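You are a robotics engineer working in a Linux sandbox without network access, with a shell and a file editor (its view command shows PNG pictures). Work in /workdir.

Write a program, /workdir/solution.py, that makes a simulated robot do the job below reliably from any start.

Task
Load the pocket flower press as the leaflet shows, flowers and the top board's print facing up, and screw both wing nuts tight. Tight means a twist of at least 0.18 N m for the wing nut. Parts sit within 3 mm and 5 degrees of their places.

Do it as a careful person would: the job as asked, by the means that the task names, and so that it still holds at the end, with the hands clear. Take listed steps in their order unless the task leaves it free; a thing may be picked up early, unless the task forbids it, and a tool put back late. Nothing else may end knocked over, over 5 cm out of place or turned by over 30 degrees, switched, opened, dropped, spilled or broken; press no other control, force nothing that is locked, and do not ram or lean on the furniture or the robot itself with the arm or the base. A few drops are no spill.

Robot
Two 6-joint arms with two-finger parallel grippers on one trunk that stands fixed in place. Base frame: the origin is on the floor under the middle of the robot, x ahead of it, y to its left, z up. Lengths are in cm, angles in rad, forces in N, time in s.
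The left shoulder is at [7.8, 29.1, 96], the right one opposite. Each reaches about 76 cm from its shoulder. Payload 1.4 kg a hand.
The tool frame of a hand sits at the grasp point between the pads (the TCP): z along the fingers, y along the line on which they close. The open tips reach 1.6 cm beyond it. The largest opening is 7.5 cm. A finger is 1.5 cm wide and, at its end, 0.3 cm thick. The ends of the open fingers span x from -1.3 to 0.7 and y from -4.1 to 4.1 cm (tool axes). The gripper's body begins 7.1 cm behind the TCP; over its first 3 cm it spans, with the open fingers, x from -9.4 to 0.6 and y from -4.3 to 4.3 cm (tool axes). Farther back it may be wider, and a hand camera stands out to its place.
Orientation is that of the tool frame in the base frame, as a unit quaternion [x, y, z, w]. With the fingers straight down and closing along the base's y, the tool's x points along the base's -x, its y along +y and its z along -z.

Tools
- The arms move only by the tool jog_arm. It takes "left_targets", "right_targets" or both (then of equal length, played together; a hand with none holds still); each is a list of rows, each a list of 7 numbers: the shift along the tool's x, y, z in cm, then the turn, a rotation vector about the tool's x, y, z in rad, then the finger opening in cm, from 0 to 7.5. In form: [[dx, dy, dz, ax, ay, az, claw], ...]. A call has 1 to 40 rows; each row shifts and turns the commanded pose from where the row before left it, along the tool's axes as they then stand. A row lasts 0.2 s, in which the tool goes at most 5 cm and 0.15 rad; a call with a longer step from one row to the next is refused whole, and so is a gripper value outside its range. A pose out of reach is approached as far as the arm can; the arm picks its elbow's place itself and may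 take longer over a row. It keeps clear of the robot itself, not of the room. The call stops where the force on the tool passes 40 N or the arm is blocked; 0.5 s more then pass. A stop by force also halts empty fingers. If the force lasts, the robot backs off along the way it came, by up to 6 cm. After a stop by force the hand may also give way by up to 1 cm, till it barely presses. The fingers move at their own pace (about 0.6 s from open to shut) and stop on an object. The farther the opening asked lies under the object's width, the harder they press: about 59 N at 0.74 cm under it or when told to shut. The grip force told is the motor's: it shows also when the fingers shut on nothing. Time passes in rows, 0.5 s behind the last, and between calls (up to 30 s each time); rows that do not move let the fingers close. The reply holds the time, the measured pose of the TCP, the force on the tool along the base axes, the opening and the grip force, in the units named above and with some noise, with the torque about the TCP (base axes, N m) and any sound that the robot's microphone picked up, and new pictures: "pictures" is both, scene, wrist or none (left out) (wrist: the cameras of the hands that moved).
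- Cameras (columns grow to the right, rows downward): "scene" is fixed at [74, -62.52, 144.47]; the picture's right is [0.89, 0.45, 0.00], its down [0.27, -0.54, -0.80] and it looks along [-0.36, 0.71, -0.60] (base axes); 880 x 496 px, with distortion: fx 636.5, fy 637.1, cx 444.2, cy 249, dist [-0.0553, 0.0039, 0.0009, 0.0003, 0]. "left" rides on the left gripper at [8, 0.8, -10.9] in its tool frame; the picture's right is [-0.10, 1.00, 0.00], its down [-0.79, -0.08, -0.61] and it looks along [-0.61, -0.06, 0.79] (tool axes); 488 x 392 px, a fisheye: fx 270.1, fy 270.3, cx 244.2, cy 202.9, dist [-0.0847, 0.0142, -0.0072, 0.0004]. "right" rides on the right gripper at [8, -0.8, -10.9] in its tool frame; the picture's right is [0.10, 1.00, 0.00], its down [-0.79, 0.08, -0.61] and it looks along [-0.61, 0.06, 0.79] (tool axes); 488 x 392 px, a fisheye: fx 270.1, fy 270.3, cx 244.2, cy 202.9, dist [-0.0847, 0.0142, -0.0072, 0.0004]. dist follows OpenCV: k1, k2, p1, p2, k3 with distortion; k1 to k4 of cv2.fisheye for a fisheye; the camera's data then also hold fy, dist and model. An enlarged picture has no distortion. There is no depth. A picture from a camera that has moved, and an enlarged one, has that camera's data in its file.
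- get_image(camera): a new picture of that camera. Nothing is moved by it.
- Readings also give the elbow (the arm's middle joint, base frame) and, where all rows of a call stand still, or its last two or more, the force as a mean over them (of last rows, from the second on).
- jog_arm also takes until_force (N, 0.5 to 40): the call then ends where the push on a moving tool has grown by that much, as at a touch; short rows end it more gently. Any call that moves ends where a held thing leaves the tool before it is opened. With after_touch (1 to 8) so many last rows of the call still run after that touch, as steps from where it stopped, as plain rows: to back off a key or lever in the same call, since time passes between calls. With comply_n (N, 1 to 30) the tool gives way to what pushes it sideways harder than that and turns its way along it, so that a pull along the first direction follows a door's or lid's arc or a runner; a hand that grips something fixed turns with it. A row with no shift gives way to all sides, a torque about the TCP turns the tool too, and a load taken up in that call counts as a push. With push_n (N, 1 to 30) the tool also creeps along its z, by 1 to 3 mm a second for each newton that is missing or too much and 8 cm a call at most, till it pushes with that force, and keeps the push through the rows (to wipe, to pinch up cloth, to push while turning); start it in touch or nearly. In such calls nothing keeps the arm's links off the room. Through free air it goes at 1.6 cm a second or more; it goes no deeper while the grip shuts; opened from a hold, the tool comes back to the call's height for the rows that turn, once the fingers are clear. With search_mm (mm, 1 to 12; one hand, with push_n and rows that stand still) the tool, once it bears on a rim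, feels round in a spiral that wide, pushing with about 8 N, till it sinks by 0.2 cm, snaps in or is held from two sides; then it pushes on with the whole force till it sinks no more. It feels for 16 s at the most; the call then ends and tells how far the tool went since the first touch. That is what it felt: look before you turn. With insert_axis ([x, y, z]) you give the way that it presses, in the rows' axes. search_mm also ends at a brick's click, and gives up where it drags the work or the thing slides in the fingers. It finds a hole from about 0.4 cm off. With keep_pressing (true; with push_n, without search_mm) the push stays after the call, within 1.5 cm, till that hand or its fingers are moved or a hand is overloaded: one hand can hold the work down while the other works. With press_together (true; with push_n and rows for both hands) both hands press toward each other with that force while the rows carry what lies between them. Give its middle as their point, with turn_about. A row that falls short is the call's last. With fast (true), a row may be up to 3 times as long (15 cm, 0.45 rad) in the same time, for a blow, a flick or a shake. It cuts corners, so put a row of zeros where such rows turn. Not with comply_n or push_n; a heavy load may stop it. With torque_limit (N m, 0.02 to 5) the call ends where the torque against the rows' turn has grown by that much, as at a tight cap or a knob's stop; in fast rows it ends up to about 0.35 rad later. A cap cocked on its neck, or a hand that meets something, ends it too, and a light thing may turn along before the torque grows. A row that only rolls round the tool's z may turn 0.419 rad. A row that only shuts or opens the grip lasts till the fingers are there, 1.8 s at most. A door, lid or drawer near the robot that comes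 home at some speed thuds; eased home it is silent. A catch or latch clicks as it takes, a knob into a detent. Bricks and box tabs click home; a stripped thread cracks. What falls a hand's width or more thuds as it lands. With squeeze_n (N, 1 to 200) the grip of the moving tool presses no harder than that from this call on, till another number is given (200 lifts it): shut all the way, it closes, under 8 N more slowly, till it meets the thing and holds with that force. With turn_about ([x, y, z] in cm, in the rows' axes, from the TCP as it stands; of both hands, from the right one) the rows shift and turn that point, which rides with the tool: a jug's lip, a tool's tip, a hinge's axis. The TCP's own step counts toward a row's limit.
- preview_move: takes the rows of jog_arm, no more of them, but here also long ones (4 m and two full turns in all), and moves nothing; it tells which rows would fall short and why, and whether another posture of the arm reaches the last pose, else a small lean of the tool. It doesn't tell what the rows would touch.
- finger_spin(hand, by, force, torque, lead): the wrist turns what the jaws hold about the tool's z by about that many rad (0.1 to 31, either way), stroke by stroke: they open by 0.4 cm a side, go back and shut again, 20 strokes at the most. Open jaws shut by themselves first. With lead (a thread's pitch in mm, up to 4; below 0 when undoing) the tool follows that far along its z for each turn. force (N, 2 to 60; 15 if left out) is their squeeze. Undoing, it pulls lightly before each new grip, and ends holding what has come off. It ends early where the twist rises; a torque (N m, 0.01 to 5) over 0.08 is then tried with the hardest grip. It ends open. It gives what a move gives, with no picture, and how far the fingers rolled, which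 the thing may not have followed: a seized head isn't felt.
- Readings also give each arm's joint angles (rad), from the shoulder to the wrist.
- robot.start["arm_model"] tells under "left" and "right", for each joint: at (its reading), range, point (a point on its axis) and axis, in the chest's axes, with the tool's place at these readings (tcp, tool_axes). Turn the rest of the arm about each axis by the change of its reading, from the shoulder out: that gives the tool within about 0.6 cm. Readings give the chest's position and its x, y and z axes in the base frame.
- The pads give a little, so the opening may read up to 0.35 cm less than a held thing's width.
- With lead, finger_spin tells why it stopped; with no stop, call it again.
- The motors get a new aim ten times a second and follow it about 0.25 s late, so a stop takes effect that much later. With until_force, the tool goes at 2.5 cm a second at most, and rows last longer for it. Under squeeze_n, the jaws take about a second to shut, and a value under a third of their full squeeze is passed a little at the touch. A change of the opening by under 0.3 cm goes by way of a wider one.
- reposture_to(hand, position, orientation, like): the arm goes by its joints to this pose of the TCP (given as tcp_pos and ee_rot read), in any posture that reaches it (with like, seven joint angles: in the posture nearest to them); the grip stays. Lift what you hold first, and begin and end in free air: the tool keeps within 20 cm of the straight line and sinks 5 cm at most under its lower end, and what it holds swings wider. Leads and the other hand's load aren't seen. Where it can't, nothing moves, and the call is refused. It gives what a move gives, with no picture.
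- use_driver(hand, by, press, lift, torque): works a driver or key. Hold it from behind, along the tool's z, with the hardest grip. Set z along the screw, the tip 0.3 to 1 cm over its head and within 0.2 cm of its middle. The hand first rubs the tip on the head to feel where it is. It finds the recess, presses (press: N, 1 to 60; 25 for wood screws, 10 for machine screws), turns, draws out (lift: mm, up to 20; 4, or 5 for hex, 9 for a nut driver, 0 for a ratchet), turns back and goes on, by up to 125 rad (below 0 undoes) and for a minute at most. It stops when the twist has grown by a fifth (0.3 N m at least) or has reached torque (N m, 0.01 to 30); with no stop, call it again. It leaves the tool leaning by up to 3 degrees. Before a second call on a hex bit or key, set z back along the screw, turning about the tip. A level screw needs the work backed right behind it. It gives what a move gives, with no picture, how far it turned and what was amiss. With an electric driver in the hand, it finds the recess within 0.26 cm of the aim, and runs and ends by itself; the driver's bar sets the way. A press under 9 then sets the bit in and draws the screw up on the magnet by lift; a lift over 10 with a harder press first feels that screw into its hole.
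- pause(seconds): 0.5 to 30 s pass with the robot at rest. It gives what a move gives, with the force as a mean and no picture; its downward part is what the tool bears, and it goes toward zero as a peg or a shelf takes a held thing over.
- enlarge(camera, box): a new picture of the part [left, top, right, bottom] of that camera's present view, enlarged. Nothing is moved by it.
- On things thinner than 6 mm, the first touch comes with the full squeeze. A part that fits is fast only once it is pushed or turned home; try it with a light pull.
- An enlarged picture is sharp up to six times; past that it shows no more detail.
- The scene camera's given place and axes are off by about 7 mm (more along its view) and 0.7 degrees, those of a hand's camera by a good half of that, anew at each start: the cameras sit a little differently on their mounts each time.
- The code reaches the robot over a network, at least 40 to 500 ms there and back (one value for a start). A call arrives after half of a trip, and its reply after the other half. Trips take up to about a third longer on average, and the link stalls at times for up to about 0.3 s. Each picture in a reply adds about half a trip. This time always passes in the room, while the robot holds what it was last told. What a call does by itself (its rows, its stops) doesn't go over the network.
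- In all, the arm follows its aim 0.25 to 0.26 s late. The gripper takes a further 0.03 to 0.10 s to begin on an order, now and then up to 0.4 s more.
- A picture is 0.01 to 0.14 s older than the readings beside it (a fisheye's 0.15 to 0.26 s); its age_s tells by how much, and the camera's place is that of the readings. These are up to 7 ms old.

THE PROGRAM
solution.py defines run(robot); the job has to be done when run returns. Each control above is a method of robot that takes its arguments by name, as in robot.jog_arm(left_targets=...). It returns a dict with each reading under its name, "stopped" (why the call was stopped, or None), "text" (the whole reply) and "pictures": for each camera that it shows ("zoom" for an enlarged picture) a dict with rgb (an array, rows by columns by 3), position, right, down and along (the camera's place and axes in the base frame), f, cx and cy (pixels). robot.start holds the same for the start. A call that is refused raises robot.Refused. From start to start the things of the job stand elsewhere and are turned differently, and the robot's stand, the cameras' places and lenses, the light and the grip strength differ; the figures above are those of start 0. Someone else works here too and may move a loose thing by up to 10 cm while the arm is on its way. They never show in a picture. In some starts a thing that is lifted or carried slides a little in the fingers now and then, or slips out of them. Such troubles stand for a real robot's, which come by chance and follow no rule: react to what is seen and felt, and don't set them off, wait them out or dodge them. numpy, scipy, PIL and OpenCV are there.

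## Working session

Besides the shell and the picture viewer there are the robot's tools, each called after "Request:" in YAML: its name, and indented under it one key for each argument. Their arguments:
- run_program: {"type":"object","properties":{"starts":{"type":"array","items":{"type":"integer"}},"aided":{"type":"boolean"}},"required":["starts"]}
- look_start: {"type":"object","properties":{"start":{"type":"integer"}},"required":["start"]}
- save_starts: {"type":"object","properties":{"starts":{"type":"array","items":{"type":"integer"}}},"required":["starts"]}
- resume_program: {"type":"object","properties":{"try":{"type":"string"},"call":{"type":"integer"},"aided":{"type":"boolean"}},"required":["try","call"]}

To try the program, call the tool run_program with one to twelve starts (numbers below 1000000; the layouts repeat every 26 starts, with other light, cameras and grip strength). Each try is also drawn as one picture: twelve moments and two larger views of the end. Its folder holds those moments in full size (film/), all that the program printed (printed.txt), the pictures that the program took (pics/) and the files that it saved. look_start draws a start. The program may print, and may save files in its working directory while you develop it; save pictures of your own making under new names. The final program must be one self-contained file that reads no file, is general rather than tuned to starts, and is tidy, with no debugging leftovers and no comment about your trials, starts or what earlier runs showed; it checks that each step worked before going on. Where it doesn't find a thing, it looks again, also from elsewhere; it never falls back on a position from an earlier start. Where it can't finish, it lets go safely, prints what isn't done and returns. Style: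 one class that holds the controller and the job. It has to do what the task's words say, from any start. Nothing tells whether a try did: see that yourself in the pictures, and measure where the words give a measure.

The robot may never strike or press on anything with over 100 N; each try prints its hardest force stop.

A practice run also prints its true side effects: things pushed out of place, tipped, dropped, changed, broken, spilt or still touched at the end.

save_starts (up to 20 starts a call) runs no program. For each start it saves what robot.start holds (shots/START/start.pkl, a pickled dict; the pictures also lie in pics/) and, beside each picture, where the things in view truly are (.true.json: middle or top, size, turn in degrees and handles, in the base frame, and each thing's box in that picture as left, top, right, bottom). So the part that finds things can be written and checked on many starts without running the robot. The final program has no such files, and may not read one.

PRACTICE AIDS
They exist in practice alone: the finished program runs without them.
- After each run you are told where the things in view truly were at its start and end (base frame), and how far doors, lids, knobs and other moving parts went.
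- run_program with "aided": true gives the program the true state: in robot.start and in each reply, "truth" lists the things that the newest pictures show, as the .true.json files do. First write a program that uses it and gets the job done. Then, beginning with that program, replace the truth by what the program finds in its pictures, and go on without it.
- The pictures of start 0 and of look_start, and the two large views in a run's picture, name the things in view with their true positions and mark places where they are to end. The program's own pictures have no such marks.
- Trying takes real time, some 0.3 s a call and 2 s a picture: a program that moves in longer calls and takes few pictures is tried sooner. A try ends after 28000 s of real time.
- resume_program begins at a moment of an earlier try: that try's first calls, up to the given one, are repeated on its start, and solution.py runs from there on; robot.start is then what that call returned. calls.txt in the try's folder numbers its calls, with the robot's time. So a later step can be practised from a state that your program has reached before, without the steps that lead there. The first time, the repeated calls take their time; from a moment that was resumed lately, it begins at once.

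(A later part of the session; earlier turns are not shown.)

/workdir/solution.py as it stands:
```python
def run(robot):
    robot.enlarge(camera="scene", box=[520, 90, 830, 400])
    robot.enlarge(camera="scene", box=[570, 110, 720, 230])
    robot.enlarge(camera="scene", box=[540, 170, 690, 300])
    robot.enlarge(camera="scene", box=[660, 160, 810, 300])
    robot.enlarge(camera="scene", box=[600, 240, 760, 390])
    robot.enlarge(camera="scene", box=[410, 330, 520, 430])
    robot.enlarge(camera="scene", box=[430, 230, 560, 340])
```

View /workdir/dev/a.png

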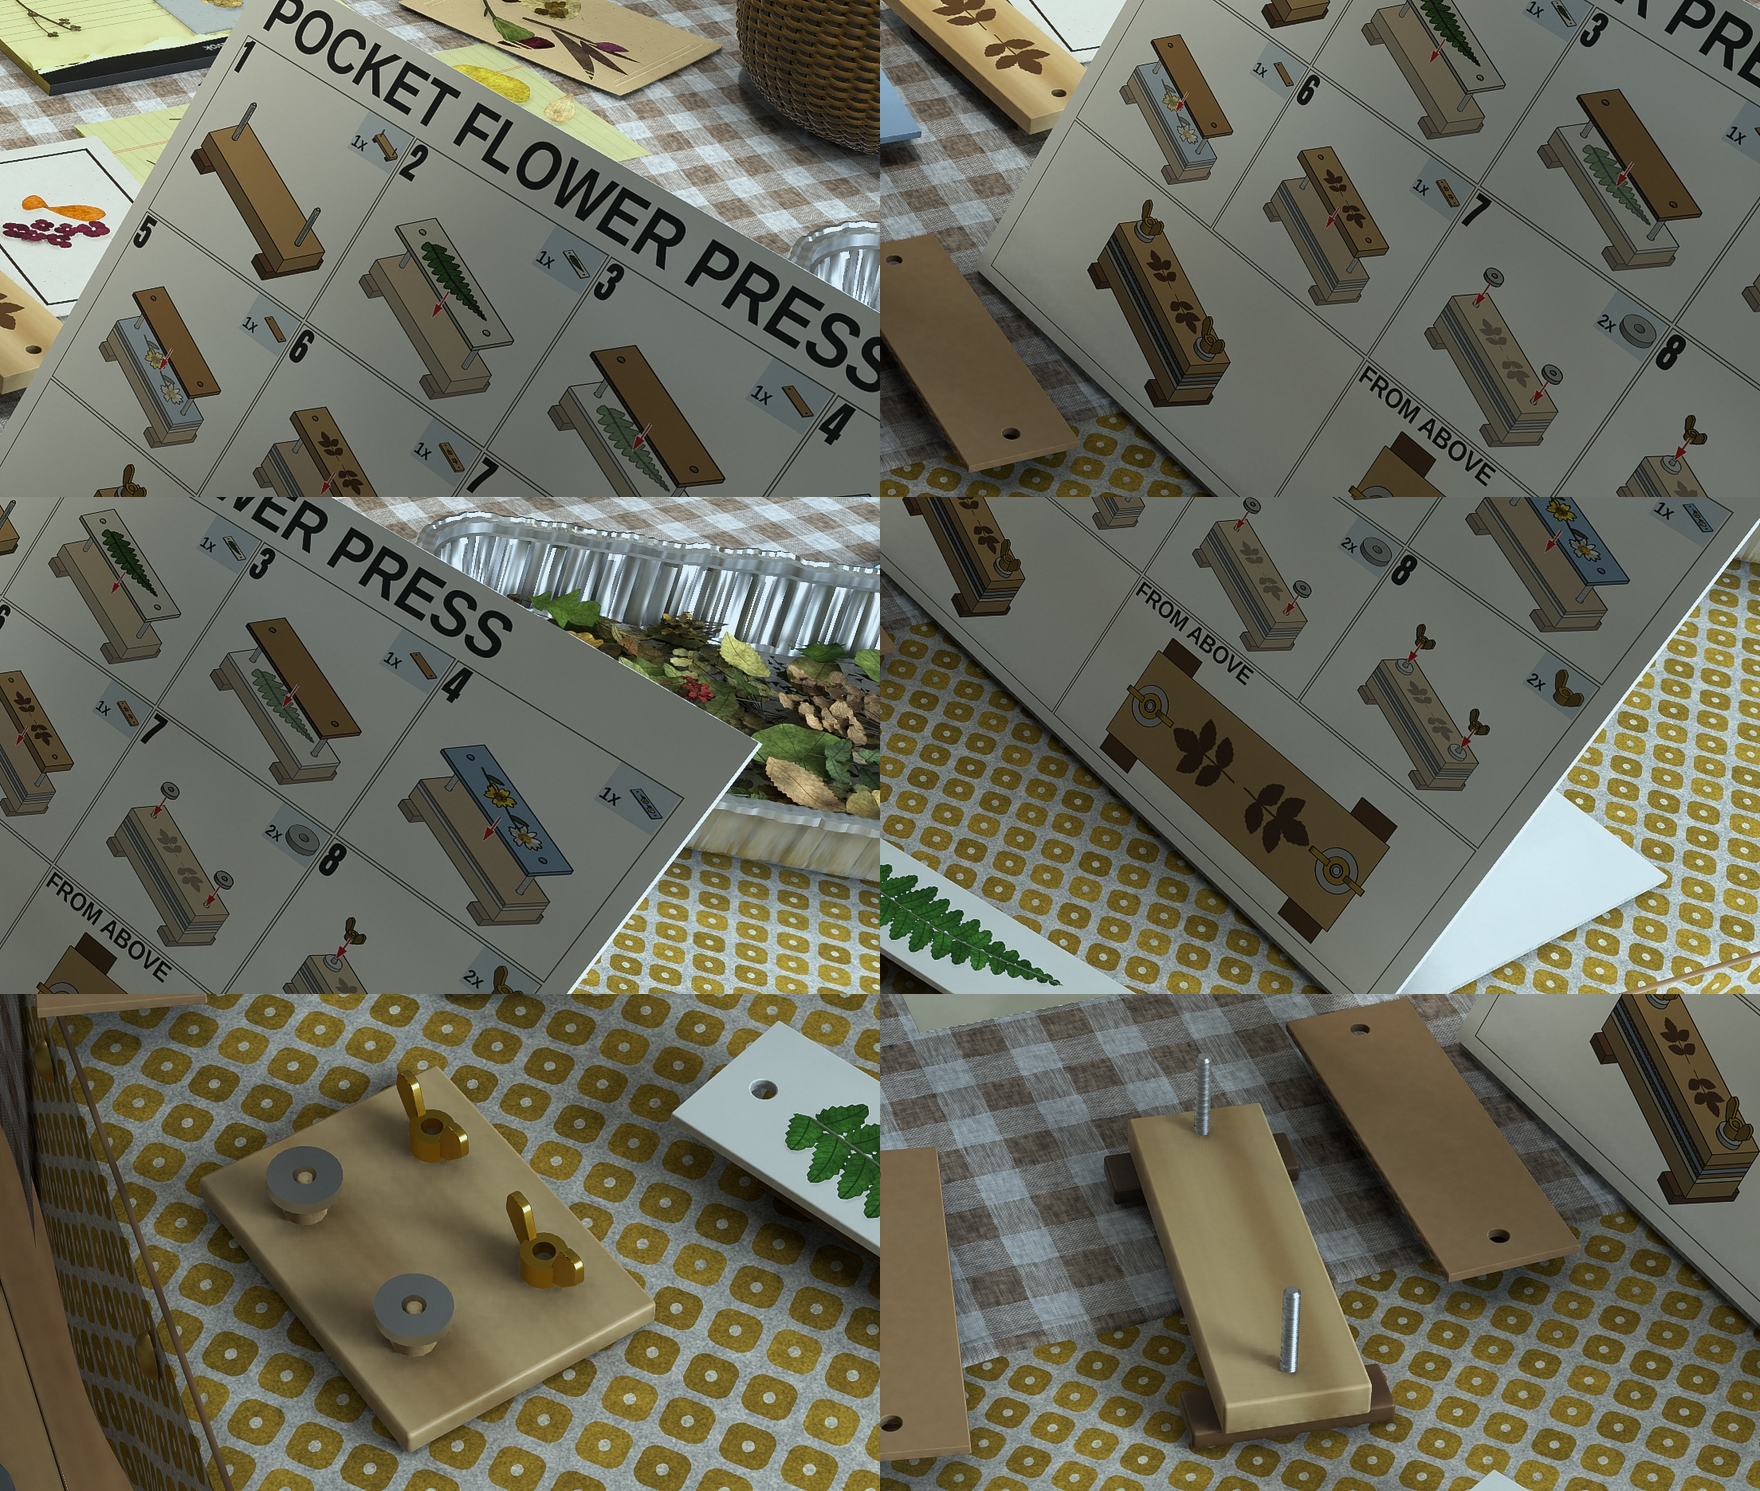

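View /workdir/dev/m6.png

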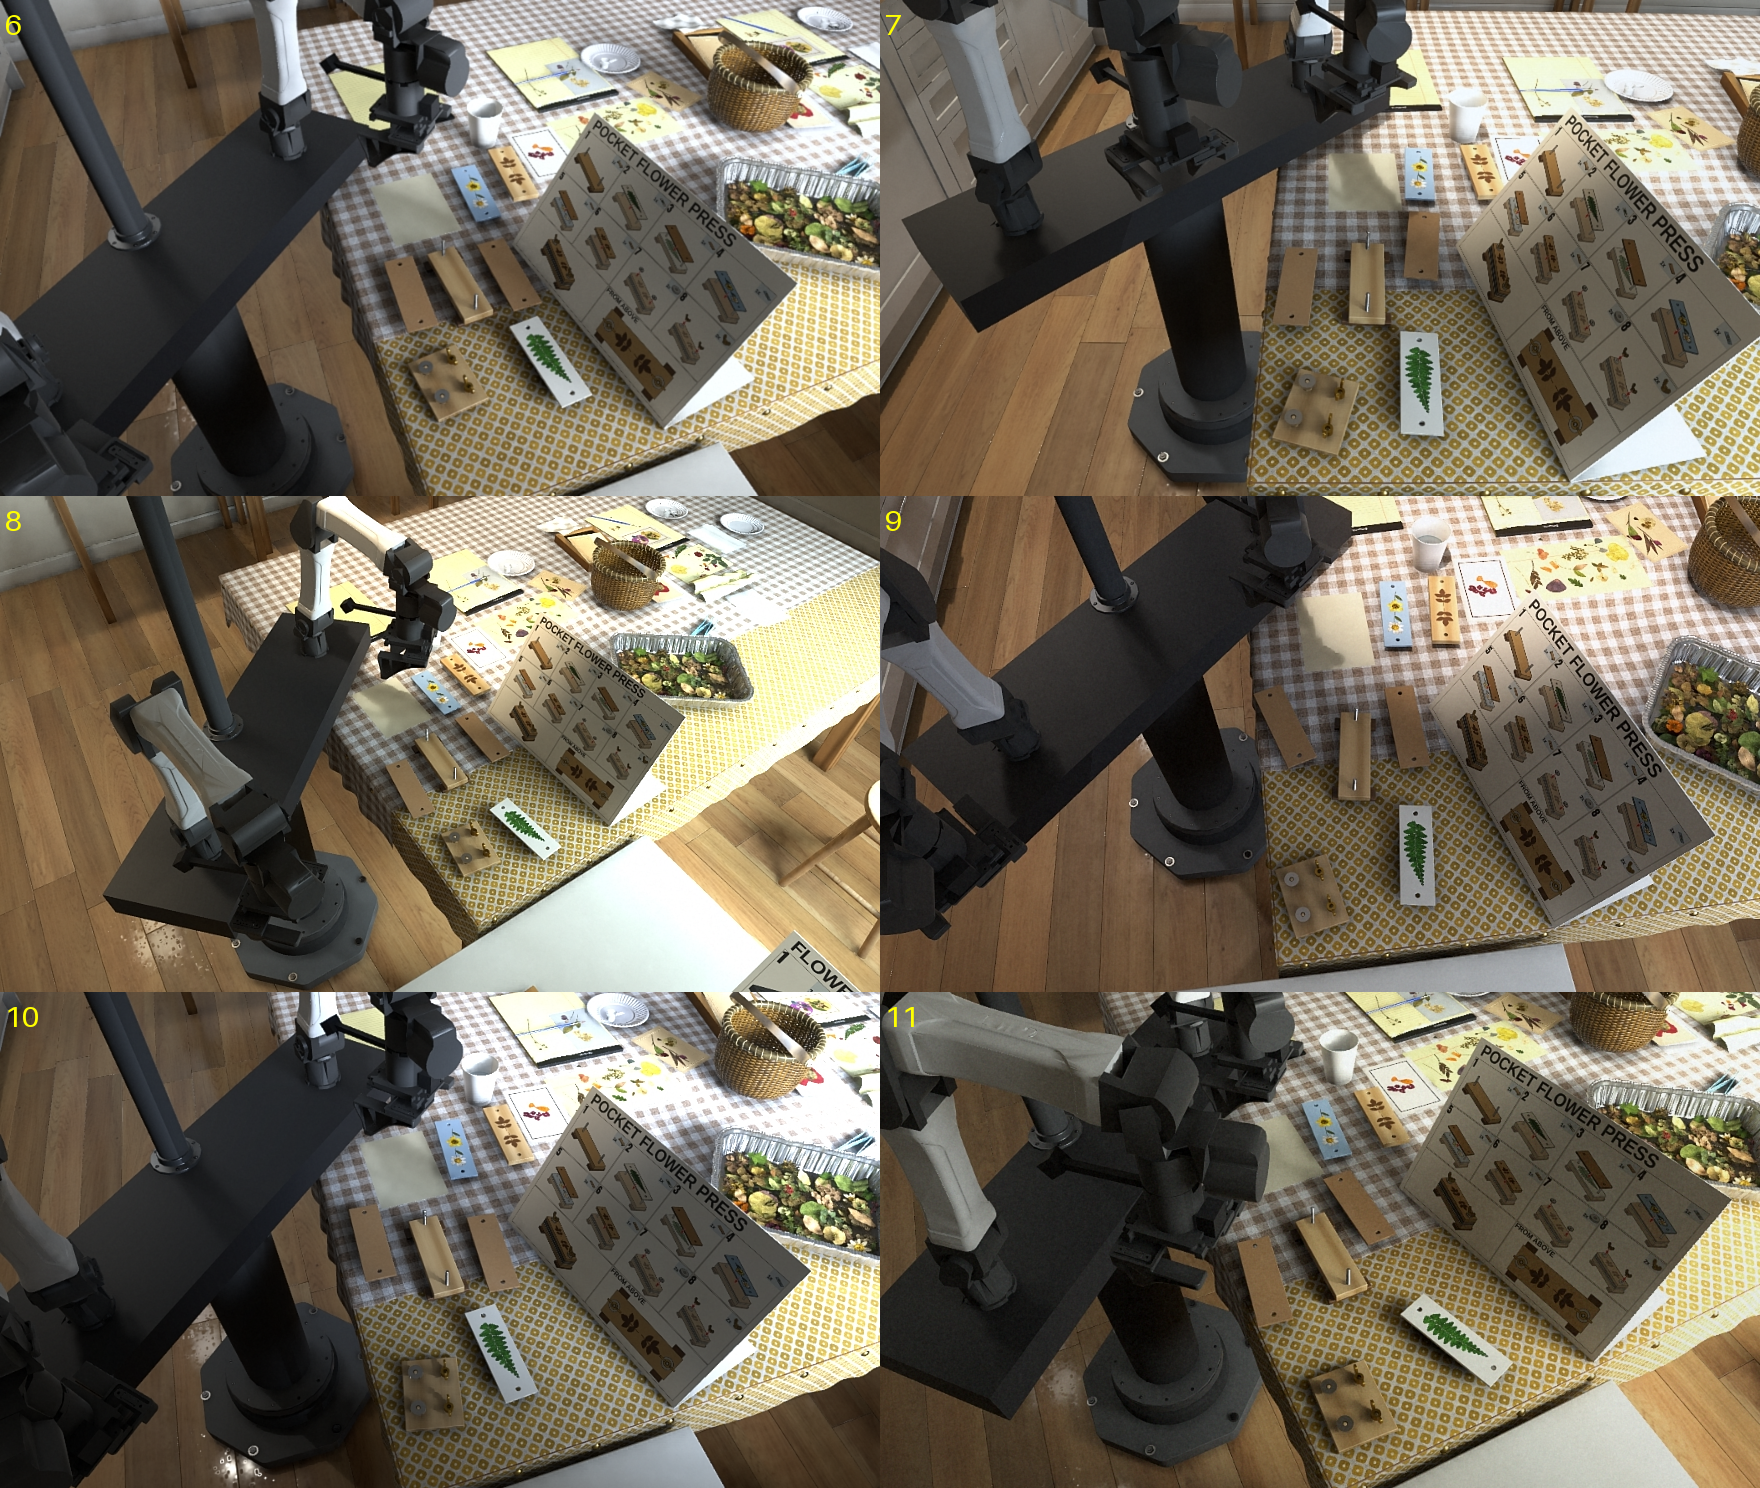

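View /workdir/dev/m12.png

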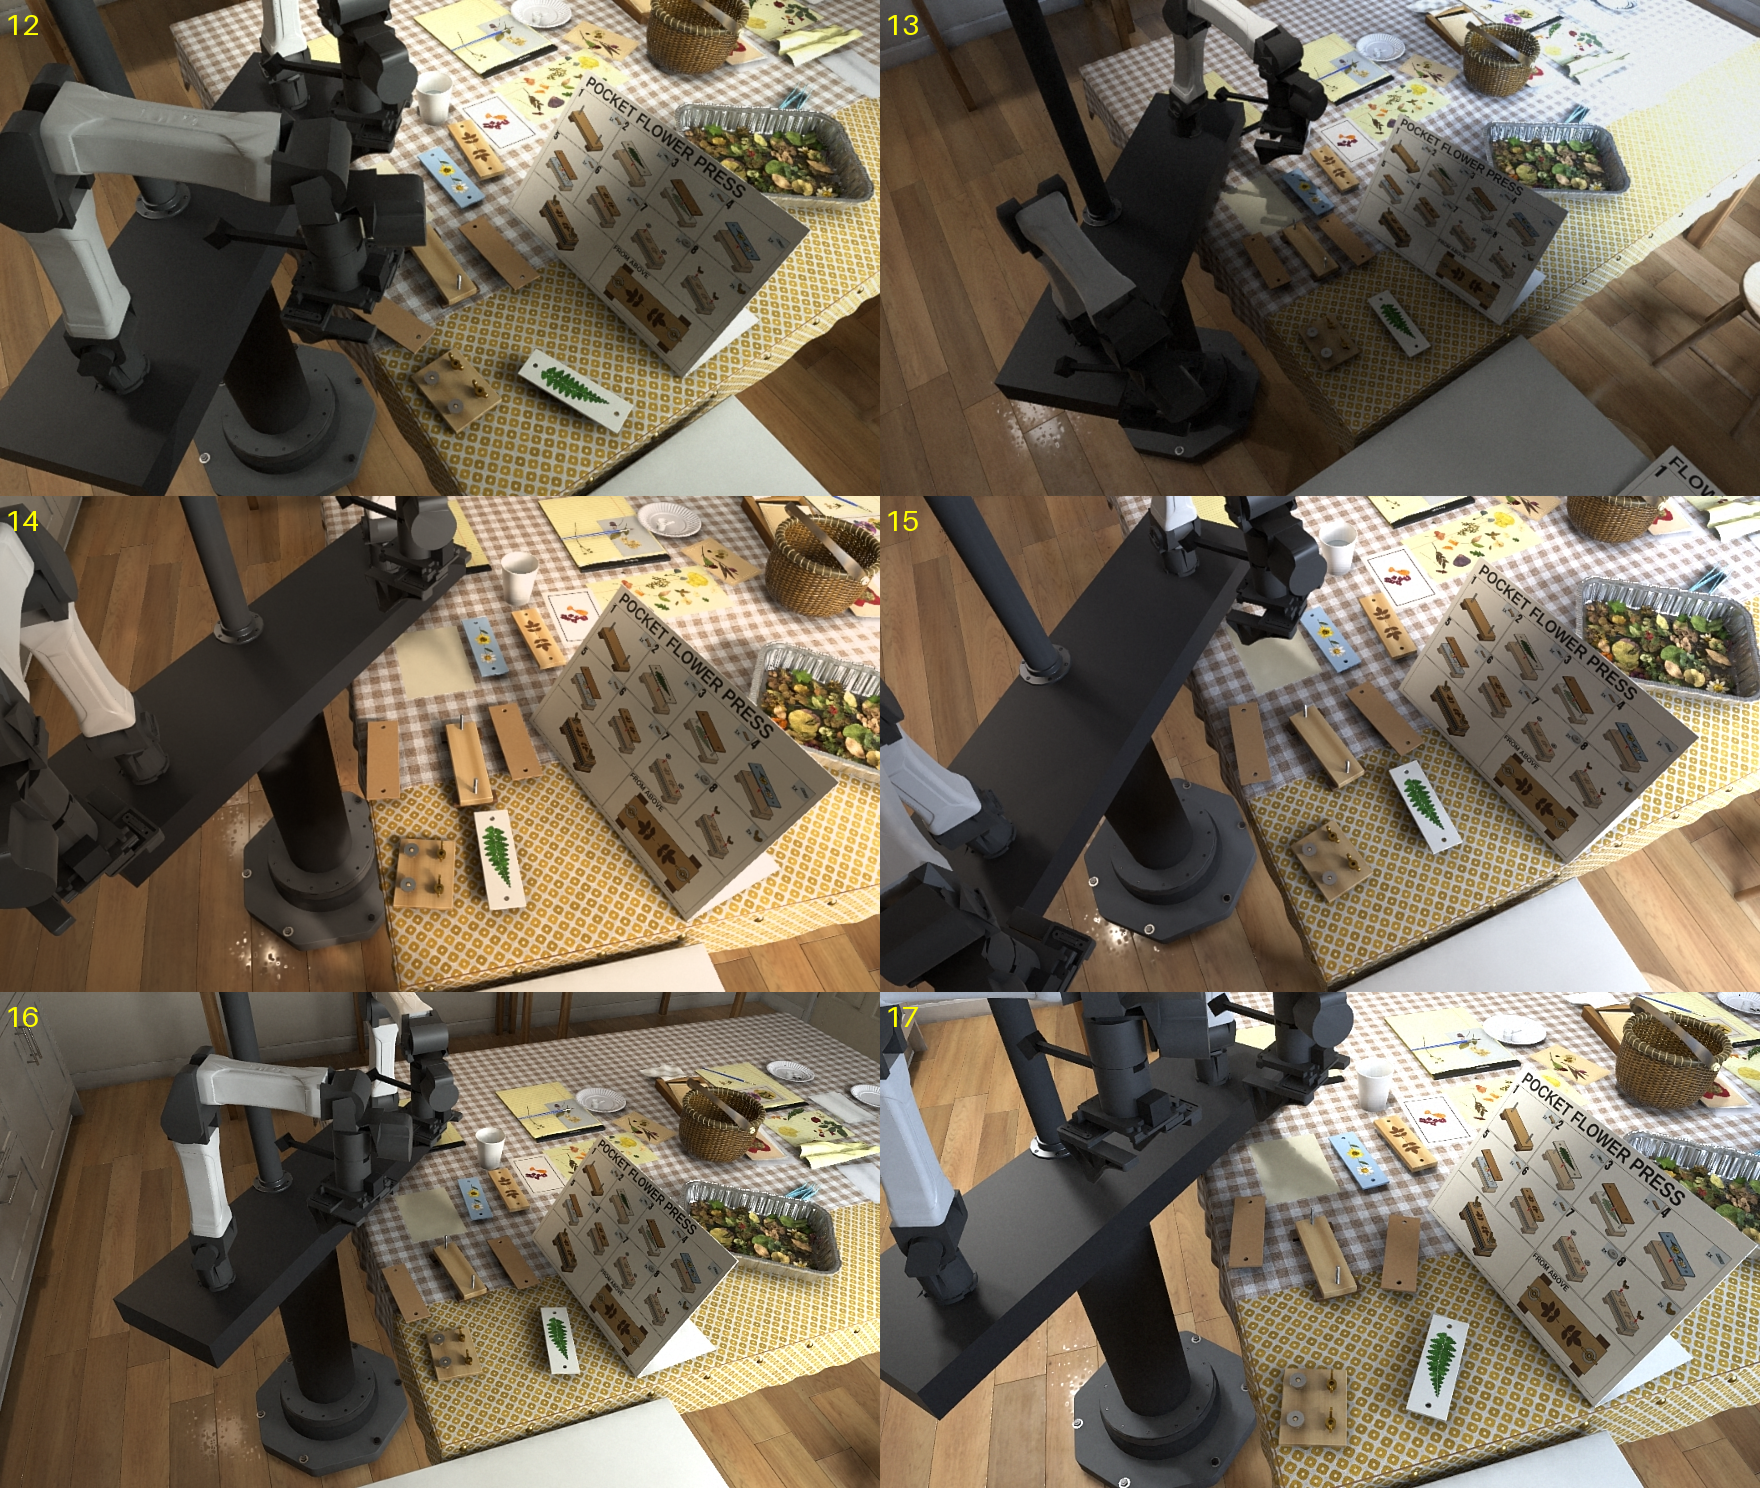

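View /workdir/dev/m18.png

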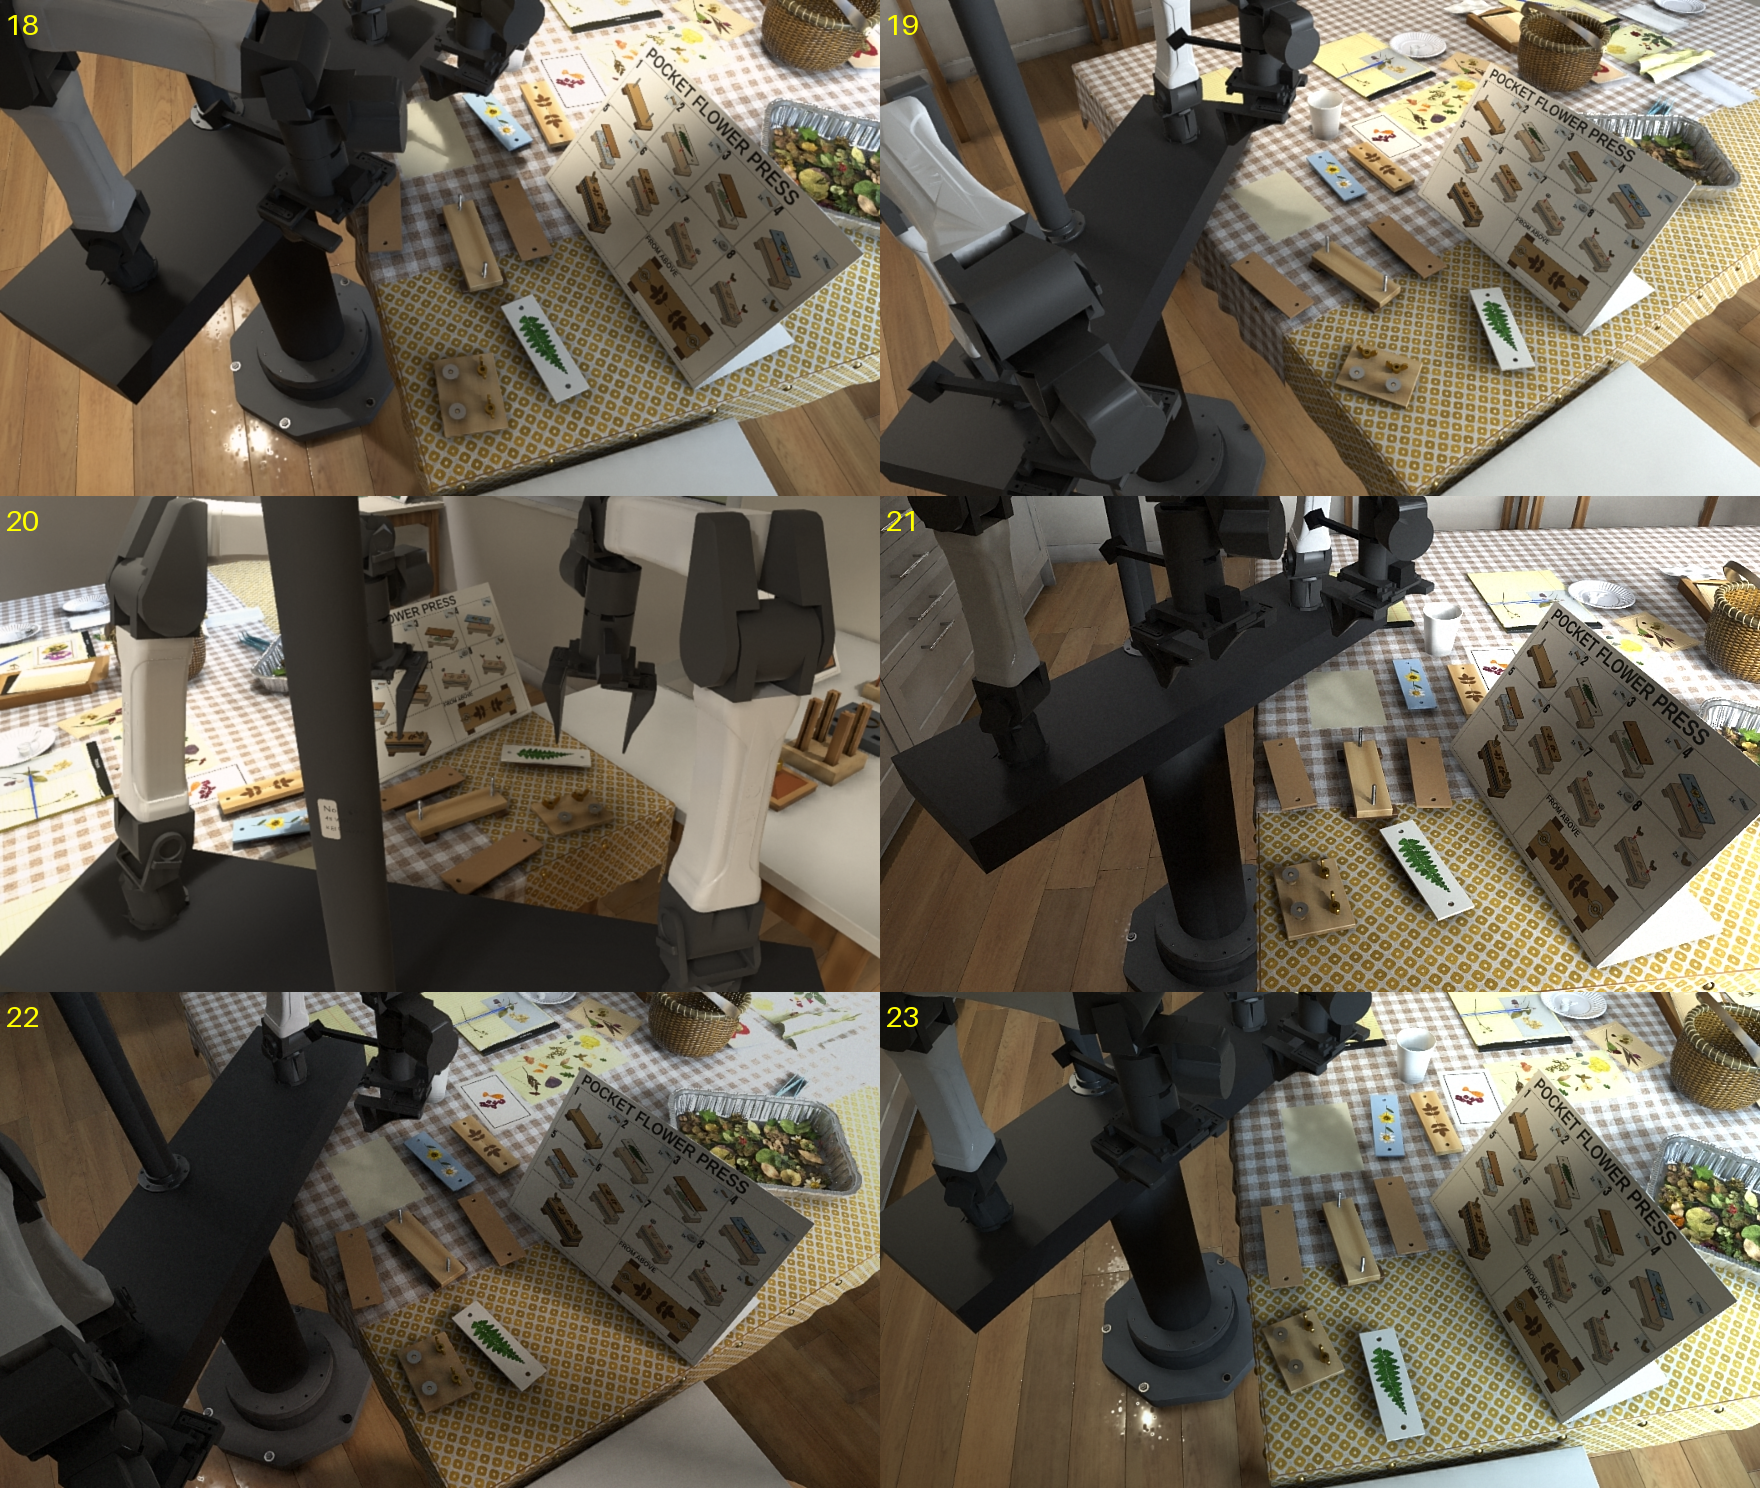

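```bash
cd /workdir; python3 -c "
import json,pickle,numpy as np
for i in range(26):
    th={}
    for c in ['scene','left','right']:
        for t in json.load(open(f'shots/{i}/pics/000_{c}.true.json'))['things']:
            th[(t['name'],tuple(t['centre']))]=t
    s=pickle.load(open(f'shots/{i}/start.pkl','rb'))
    o=''
    for n in ['pocket press base','fern blotter','vent card','daisy blotter','top board','peg board']:
        for t in th.values():
            if t['name']==n: o+=f\" {n[:3]}({t['centre'][0]:.0f},{t['centre'][1]:.0f},{t['yaw']:.0f})\"
    b=[t for t in th.values() if t['name']=='pocket press base'][0]
    print(i,o,b['foot_top_z'],s['chest position'][2],np.round(s['pictures']['scene']['position']).tolist(),round(s['pictures']['scene']['f']),round(s['pictures']['left']['f']))
print(set((t['name'],tuple(t['size'])) for i in range(26) for t in json.load(open(f'shots/{i}/pics/000_scene.true.json'))['things']))
"
```

```text
0  poc(43,8,-52) fer(62,-3,-16) ven(47,18,-45) ven(33,0,-57) dai(32,37,-48) top(39,43,-37) peg(49,-10,-30) [76.0, 81.8] 96.0 [74.0, -63.0, 144.0] 636 270
1  poc(41,3,-37) fer(70,-7,-51) ven(50,11,-46) ven(37,-11,-38) dai(35,23,-50) top(42,31,-38) [76.0, 81.8] 96.0 [53.0, -61.0, 169.0] 636 270
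2  poc(43,6,-46) fer(61,-3,-42) ven(50,12,-48) ven(32,3,-46) dai(36,31,-34) top(44,38,-49) [76.0, 81.8] 96.0 [62.0, -73.0, 141.0] 636 270
3  poc(45,0,-41) fer(64,-9,-21) ven(53,8,-45) ven(41,-10,-48) dai(37,25,-41) top(44,29,-43) peg(53,-23,-64) [76.0, 81.8] 95.97 [58.0, -78.0, 138.0] 636 270
4  poc(40,4,-50) fer(56,-8,-29) ven(47,11,-45) ven(30,-2,-69) dai(32,28,-53) top(40,36,-47) peg(50,-20,-56) [76.0, 81.8] 96.01 [87.0, -57.0, 139.0] 636 270
5  poc(44,1,-45) fer(64,-13,-43) ven(51,10,-50) ven(34,-6,-58) dai(36,27,-43) top(44,32,-44) peg(52,-19,-56) [76.0, 81.8] 96.01 [69.0, -84.0, 185.0] 636 270
6  poc(47,19,-42) fer(66,11,-41) ven(54,25,-45) ven(40,14,-47) dai(40,42,-48) top(45,50,-50) peg(53,1,-38) [76.0, 81.8] 96.0 [75.0, -47.0, 160.0] 636 270
7  poc(46,4,-48) fer(64,-5,-49) ven(47,16,-54) ven(39,-4,-49) dai(34,31,-50) top(42,40,-42) peg(57,-17,-61) [76.0, 81.8] 96.0 [90.0, -48.0, 145.0] 633 270
8  poc(43,8,-50) fer(64,-7,-39) ven(51,17,-47) ven(38,-2,-53) dai(37,30,-46) top(43,37,-46) [76.0, 81.8] 96.02 [63.0, -86.0, 185.0] 636 270
9  poc(47,4,-54) fer(64,-4,-54) ven(50,14,-45) ven(34,1,-28) dai(34,33,-51) top(41,40,-54) [76.0, 81.8] 96.0 [74.0, -39.0, 172.0] 636 270
10  poc(43,8,-46) fer(60,-4,-42) ven(51,13,-50) ven(32,5,-47) dai(34,32,-51) top(42,40,-47) [76.0, 81.8] 95.99 [73.0, -50.0, 164.0] 636 270
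11  poc(45,-3,-46) fer(67,-11,-26) ven(46,8,-44) ven(38,-11,-54) dai(34,25,-54) top(43,31,-52) peg(56,-25,-48) [76.0, 81.8] 96.01 [67.0, -61.0, 156.0] 636 270
12  poc(41,4,-47) fer(66,-14,-22) ven(50,8,-43) ven(36,-8,-24) dai(38,24,-46) top(42,33,-54) peg(49,-17,-39) [76.0, 81.8] 95.99 [57.0, -60.0, 161.0] 636 270
13  poc(41,4,-47) fer(63,-12,-50) ven(49,9,-43) ven(32,-1,-51) dai(37,22,-45) top(42,31,-49) [76.0, 81.8] 95.99 [62.0, -85.0, 189.0] 636 270
14  poc(42,3,-48) fer(56,-10,-50) ven(47,11,-45) ven(31,-5,-53) dai(30,28,-44) top(38,35,-41) [76.0, 81.8] 96.0 [74.0, -52.0, 161.0] 636 270
15  poc(44,6,-37) fer(63,1,-47) ven(52,15,-34) ven(32,2,-57) dai(36,29,-40) top(46,36,-48) peg(52,-12,-35) [76.0, 81.8] 96.0 [64.0, -48.0, 171.0] 636 270
16  poc(42,2,-38) fer(68,-7,-62) ven(52,9,-42) ven(36,-10,-41) dai(35,25,-52) top(41,32,-47) peg(51,-18,-50) [76.0, 81.8] 96.0 [86.0, -87.0, 172.0] 636 270
17  poc(43,6,-44) fer(67,-4,-80) ven(54,12,-70) ven(30,5,-59) dai(37,30,-39) top(43,38,-38) peg(55,-17,-63) [76.0, 81.8] 96.01 [77.0, -55.0, 151.0] 636 270
18  poc(42,2,-46) fer(59,-9,-37) ven(46,10,-45) ven(27,1,-57) dai(33,29,-32) top(41,34,-46) peg(53,-20,-52) [76.0, 81.8] 95.99 [66.0, -50.0, 158.0] 636 270
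19  poc(44,7,-34) fer(69,-1,-71) ven(52,15,-45) ven(31,2,-36) dai(36,33,-50) top(45,37,-45) peg(51,-12,-11) [76.0, 81.8] 95.99 [55.0, -68.0, 155.0] 636 270
20  poc(42,2,-49) fer(62,-10,-85) ven(47,10,-43) ven(32,-6,-37) dai(33,28,-63) top(40,34,-49) peg(47,-16,-55) [76.0, 81.8] 96.01 [-37.0, -15.0, 140.0] 636 270
21  poc(41,4,-44) fer(57,-5,-28) ven(47,11,-50) ven(31,-3,-36) dai(32,30,-45) top(41,34,-47) peg(48,-17,-37) [76.0, 81.8] 96.0 [82.0, -55.0, 142.0] 636 270
22  poc(41,3,-35) fer(58,-12,-34) ven(51,10,-48) ven(32,-4,-58) dai(38,23,-36) top(45,29,-40) [76.0, 81.8] 96.02 [62.0, -59.0, 168.0] 636 270
23  poc(49,3,-39) fer(67,-14,-43) ven(52,13,-43) ven(41,-4,-45) dai(39,29,-53) top(46,35,-41) peg(54,-16,-29) [76.0, 81.8] 95.99 [80.0, -49.0, 159.0] 636 270
24  poc(42,1,137) fer(63,-12,-48) ven(50,6,-42) ven(31,-4,-50) dai(37,23,-29) top(42,33,-48) peg(50,-17,-54) [76.0, 81.8] 96.0 [82.0, -92.0, 169.0] 636 270
25  poc(46,6,-46) fer(60,-5,-45) ven(50,13,-47) ven(38,-1,-30) dai(36,32,-48) top(41,40,-49) [76.0, 81.8] 95.99 [97.0, -79.0, 175.0] 636 270
{('thick washer', (2.2, 2.2, 0.4)), ('daisy blotter', (16.0, 5.2, 0.4)), ('paper cup', (7.7, 7.5, 8.9)), ('fern blotter', (16.0, 5.2, 0.4)), ('petal card', (16.8, 11.0, 0.1)), ('peg board', (11.0, 8.4, 2.1)), ('wing nut', (3.4, 1.4, 1.9)), ('rose petal', (1.7, 2.1, 0.1)), ('waxed sheet', (18.0, 13.0, 0.0)), ('pocket press base', (16.0, 7.2, 5.8)), ('vent card', (16.0, 5.2, 0.4)), ('ruled pad', (29.8, 21.6, 0.5)), ('top board', (16.0, 5.2, 1.0)), ('grass seed head', (8.7, 4.3, 0.1)), ('drying rest', (11.0, 3.2, 1.6))}
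```

```bash
cd /workdir; cat > dev/kin.py <<'E'
import numpy as np, pickle, json
from scipy.spatial.transform import Rotation as Rot
def rodr(a,t):
    x,y,z=a; K=np.array([[0,-z,y],[z,0,-x],[-y,x,0]])
    return np.eye(3)+np.sin(t)*K+(1-np.cos(t))*K@K
class Kin:
    def __init__(s,start,side):
        m=start['arm_model'][side]; k=[0,1,3,4,5,6]
        s.c=np.array(start['chest position'])
        s.at=np.array(m['at'])[k]; s.rng=np.array(m['range'])[k]; s.pt=np.array(m['point'])[k]+s.c
        s.ax=np.array(m['axis'])[k]; s.ax/=np.linalg.norm(s.ax,axis=1)[:,None]
        s.tcp=np.array(m['tcp'])+s.c; s.R=Rot.from_matrix(np.array(m['tool_axes']).T).as_matrix()
    def fk(s,q,jac=False):
        R=np.eye(3); t=np.zeros(3); P=[];A=[]
        for i in range(6):
            P.append(R@s.pt[i]+t); A.append(R@s.ax[i])
            r=rodr(s.ax[i],q[i]-s.at[i]); t=t+R@(s.pt[i]-r@s.pt[i]); R=R@r
        p=R@s.tcp+t; R=R@s.R
        if jac:
            A=np.array(A);P=np.array(P)
            return p,R,np.vstack([np.cross(A,p-P).T,A.T]),P
        return p,R
    def ik(s,p,R,q=None,margin=0.0):
        q=(s.at if q is None else q).copy()
        for i in range(80):
            pp,RR,J,_=s.fk(q,True)
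            e=np.r_[p-pp,30*Rot.from_matrix(R@RR.T).as_rotvec()]
            if np.linalg.norm(e)<0.01: break
            J=J.copy();J[3:]*=30
            dq=np.linalg.solve(J.T@J+1.0*np.eye(6),J.T@e)
            dq*=min(1,0.4/np.abs(dq).max())
            q=np.clip(q+dq,s.rng[:,0]+margin,s.rng[:,1]-margin)
        return q,np.linalg.norm(e)
def tool(yaw,pitch=0,roll=0):
    # yaw: heading of tool -x ; pitch>0 fingers point along heading
    R0=np.diag([-1.,1,-1])
    return Rot.from_euler('z',yaw).as_matrix()@Rot.from_euler('x',roll).as_matrix()@Rot.from_euler('y',-pitch).as_matrix()@R0
def things(i):
    th={}
    for c in ['scene','left','right']:
        for t in json.load(open(f'/workdir/shots/{i}/pics/000_{c}.true.json'))['things']:
            th[(t['name'],tuple(t['centre']))]=t
    return list(th.values())
def start(i): return pickle.load(open(f'/workdir/shots/{i}/start.pkl','rb'))
E
cat > dev/reach.py <<'E'
from kin import *
for i in range(26):
    s=start(i); K={a:Kin(s,a) for a in ['left','right']}; th=things(i); o=f'{i:2d}'
    for n in ['pocket press base','fern blotter','vent card','daisy blotter','top board']:
        for t in th:
            if t['name']!=n: continue
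            o+=' | '+n[:3]
            for a in K:
                for flip in (0,180):
                    y=(t['yaw']+90)%180-90+flip
                    best=None
                    for pit in range(0,61,3):
                        for sg in (1,-1):
                            p=np.array(t['centre']); p[2]=78.8 if n[0]!='p' else 83.5
                            q,e=K[a].ik(p,tool(np.radians(y),np.radians(pit*sg)),margin=0.05)
                            if e<0.1: best=pit*sg;break
                        if best is not None: break
                    if best is not None: o+=f" {a[0]}{'f' if flip else ''}{best}"
    print(o,flush=True)
E
cd dev; python3 -c "
from kin import *
s=start(0);K=Kin(s,'left')
print(tool(0,0.3))
for q3 in [2.6,2.7,2.8,2.9,3.0,3.05]:
    q=K.at.copy();q[2]=q3;P=K.fk(q,True)[3];print(q3,np.linalg.norm(P[3]-P[1]))
"; time python3 reach.py
```

```text
[[-0.95533649  0.          0.29552021]
 [ 0.          1.          0.        ]
 [-0.29552021  0.         -0.95533649]]
2.6 19.70196111047188
2.7 17.298127690730055
2.8 14.852889576403618
2.9 12.373443623203114
3.0 9.868184049783437
3.05 8.609222591368805
 0 | poc l0 | fer l42 r42 | ven l0 | ven l0 r0 rf0 | dai l0 lf0 | top l0 lf-3
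 1 | poc l0 r0 rf0 | fer | ven l0 | ven l6 r0 rf0 | dai l0 | top l0
 2 | poc l0 r0 rf0 | fer l36 | ven l0 | ven l0 r0 rf0 | dai l0 | top l0 lf0
 3 | poc l3 r0 rf0 | fer l54 r39 | ven l9 | ven l12 r0 rf0 | dai l0 | top l0
 4 | poc l0 r0 rf0 | fer l36 r15 | ven l0 | ven l0 r0 rf0 | dai l0 lf-18 | top l0 lf-6
 5 | poc l3 r0 rf0 | fer l60 r45 rf-30 | ven l0 | ven l0 r0 rf0 | dai l0 | top l0
 6 | poc l0 | fer l36 | ven l0 | ven l0 | dai l0 lf0 | top l0 lf0
 7 | poc l0 | fer l48 | ven l0 | ven l0 r0 rf0 | dai l0 lf-9 | top l0 lf-6
 8 | poc l0 | fer l51 r60 | ven l0 | ven l0 r0 rf0 | dai l0 lf-36 | top l0 lf-6
 9 | poc l3 | fer l51 | ven l0 | ven l0 r0 rf0 | dai l0 lf0 | top l0 lf0
10 | poc l0 | fer l36 | ven l0 | ven l0 r0 rf0 | dai l0 lf-3 | top l0 lf0
11 | poc l9 r0 rf0 | fer r48 | ven l0 | ven l9 r0 rf0 | dai l0 lf-36 | top l0 lf-15
12 | poc l0 r0 rf0 | fer r36 | ven l3 | ven l0 r0 rf0 | dai l0 | top l0 lf0
13 | poc l0 r0 rf0 | fer l57 | ven l0 | ven l0 r0 rf0 | dai l0 | top l0 lf-27
14 | poc l0 r0 rf0 | fer l36 r15 rf0 | ven l0 | ven l0 r0 rf0 | dai l0 lf-36 | top l0 lf-21
15 | poc l0 r21 rf-3 | fer l39 | ven l0 | ven l0 r0 rf0 | dai l0 | top l0 lf-9
16 | poc l0 r0 rf0 | fer | ven l6 | ven l3 r0 rf0 | dai l0 lf-42 | top l0 lf-24
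17 | poc l0 r6 rf0 | fer | ven l3 | ven l0 r0 rf0 | dai l0 | top l0 lf-27
18 | poc l0 r0 rf0 | fer l42 r27 rf-9 | ven l0 | ven l0 r0 rf0 | dai l0 | top l0 lf-15
19 | poc l0 r24 rf-3 | fer | ven l0 | ven l0 r0 rf0 | dai l0 lf-6 | top l0 lf-12
20 | poc l0 r0 rf0 | fer | ven l0 | ven l0 r0 rf0 | dai l0 lf0 rf54 | top l0 lf-6
21 | poc l0 r0 rf0 | fer l33 r27 | ven l0 | ven l0 r0 rf0 | dai l0 lf-21 | top l0 lf-12
22 | poc l0 r0 rf0 | fer l45 r18 | ven l3 | ven l0 r0 rf0 | dai l0 | top l0
23 | poc l6 r33 rf-15 | fer | ven l3 | ven l0 r0 rf0 | dai l0 lf-18 | top l0
24 | poc l0 r0 rf0 | fer l57 r57 rf-57 | ven l3 | ven l0 r0 rf0 | dai l0 | top l0 lf-15
25 | poc l0 | fer l39 | ven l0 | ven l0 r0 rf0 | dai l0 lf-12 | top l0 lf0
real	4m57.880s
user	4m56.697s
sys	0m0.087s
```

```bash
cd /workdir; cat > dev/lib0.py <<'E'
import numpy as np, pickle, time
from scipy.spatial.transform import Rotation as Rot
np.set_printoptions(precision=2,suppress=True,linewidth=200)
def tool(yaw,pitch=0,roll=0):
    R0=np.diag([-1.,1,-1])
    return Rot.from_euler('z',yaw,degrees=True).as_matrix()@Rot.from_euler('x',roll,degrees=True).as_matrix()@Rot.from_euler('y',-pitch,degrees=True).as_matrix()@R0
class B:
    def __init__(s,robot):
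        s.r=robot; s.st=dict(robot.start); s.log=[]; s.cmd={}; s.w={}
        for h in ('left','right'):
            s.cmd[h]=s.pose(h); s.w[h]=s.st[h+'_width']
    def pose(s,h): return np.array(s.st[h+'_tcp_pos']),Rot.from_quat(s.st[h+'_ee_rot']).as_matrix()
    def call(s,name,**k):
        r=getattr(s.r,name)(**k); s.st.update(r)
        rec={a:b for a,b in r.items() if a!='pictures'}
        rec['pictures']={c:dict(p) for c,p in (r.get('pictures') or {}).items()}
        rec['call']=(name,k); rec['cmd']=dict(s.cmd); rec['state']={a:b for a,b in s.st.items() if a!='pictures'}
        s.log.append(rec); return r
    def save(s): pickle.dump(s.log,open('log.pkl','wb'))
    def go(s,h,p=None,R=None,w=None,step=3.0,turn=0.12,hold=1,tag='',**k):
        p0,R0=s.cmd[h]; p=p0 if p is None else np.array(p,float); R=R0 if R is None else R
        if w is not None: s.w[h]=w
        rv=Rot.from_matrix(R0.T@R).as_rotvec()
        n=int(max(1,np.ceil(np.linalg.norm(p-p0)/step),np.ceil(np.linalg.norm(rv)/turn))); n=min(n,40-hold)
        rows=[]
        for i in range(n):
            Ri=R0@Rot.from_rotvec(rv*i/n).as_matrix()
            rows.append([*map(float,Ri.T@(p-p0)/n),*map(float,rv/n),s.w[h]])
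        rows+=[[0,0,0,0,0,0,s.w[h]]]*hold
        s.cmd[h]=(p,R); k.setdefault('pictures','none')
        r=s.call('jog_arm',**{h+'_targets':rows},**k)
        s.show(h,tag,r); return r
    def show(s,h,tag,r):
        p,R=s.cmd[h]; pm,Rm=s.pose(h)
        print(len(s.log),tag,h[0],'t',r.get('clock'),'pos',pm,'err',pm-p,'rot',np.degrees(Rot.from_matrix(Rm@R.T).as_rotvec()),'F',s.st[h+'_ft_force'],'T',s.st[h+'_torque'],'w',s.st[h+'_width'],s.st[h+'_finger_force'],r.get('stopped') or '',flush=True)
    def truth(s,name,r=None):
        return [t for t in (r or s.r.start)['truth'] if t['name']==name]
    def zoom(s,cam,u,v,z):
        W,H=(880,496) if cam=='scene' else (488,392)
        return s.call('enlarge',camera=cam,box=[u-W/2/z,v-H/2/z,u+W/2/z,v+H/2/z])
E
cat > dev/e1.py <<'E'
def run(robot):
    b=B(robot)
    print(robot.start['truth'][:2])
    t=b.truth('pocket press base')[0]; c=np.array(t['centre']); y=t['yaw']
    try:
        r=b.go('left',[c[0],c[1],92],tool(y),pictures='wrist',tag='above'); print(r['text'])
        b.go('left',tag='zero')
        b.go('left',tag='zero')
        r=b.zoom('left',244,196,1); print(r['text']); print(r.keys())
        b.go('left',[c[0],c[1],85],tool(y),pictures='both',tag='low')
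        b.zoom('left',244,196,1)
        b.zoom('left',244,150,2)
        b.zoom('left',244,60,4)
        b.zoom('left',244,250,4)
        for d in [(0.1,0,0)]*6+[(-0.1,0,0)]*6+[(0,0.1,0)]*6+[(0,-0.1,0)]*6+[(0,0,0.1)]*6+[(0,0,-0.1)]*6:
            b.go('left',b.cmd['left'][0]+d,tag=str(d))
        b.go('left',w=0,hold=5,pictures='wrist',tag='shut')
        b.zoom('left',244,196,3)
        b.go('left',w=5.2,hold=5,pictures='wrist',tag='5.2')
        b.zoom('left',244,196,2)
        b.go('left',[c[0],c[1],88],tool(y,20),pictures='both',tag='pitch20')
        b.go('left',[c[0],c[1],88],tool(y+60,0),pictures='both',tag='yaw+60')
        b.go('left',[c[0],c[1],88],tool(y-60,0),pictures='both',tag='yaw-60')
        b.go('left',[35,30,95],tool(0,0),tag='away')
        r=b.go('right',[c[0],c[1],88],tool(y,0),pictures='both',tag='right')
        r=b.go('right',[c[0],c[1],88],tool(45,10),pictures='both',tag='right')
        t=b.truth('peg board')[0]; c=np.array(t['centre'])
        r=b.go('right',[c[0],c[1],84],tool(t['yaw'],0),pictures='both',tag='peg')
        b.zoom('right',244,150,2)
        r=b.go('right',[c[0],c[1],84],tool(t['yaw']+90,5),pictures='both',tag='peg')
        b.zoom('right',244,150,2)
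    finally: b.save()
E
cat dev/lib0.py dev/e1.py > solution.py
```

```text
(no output)
```

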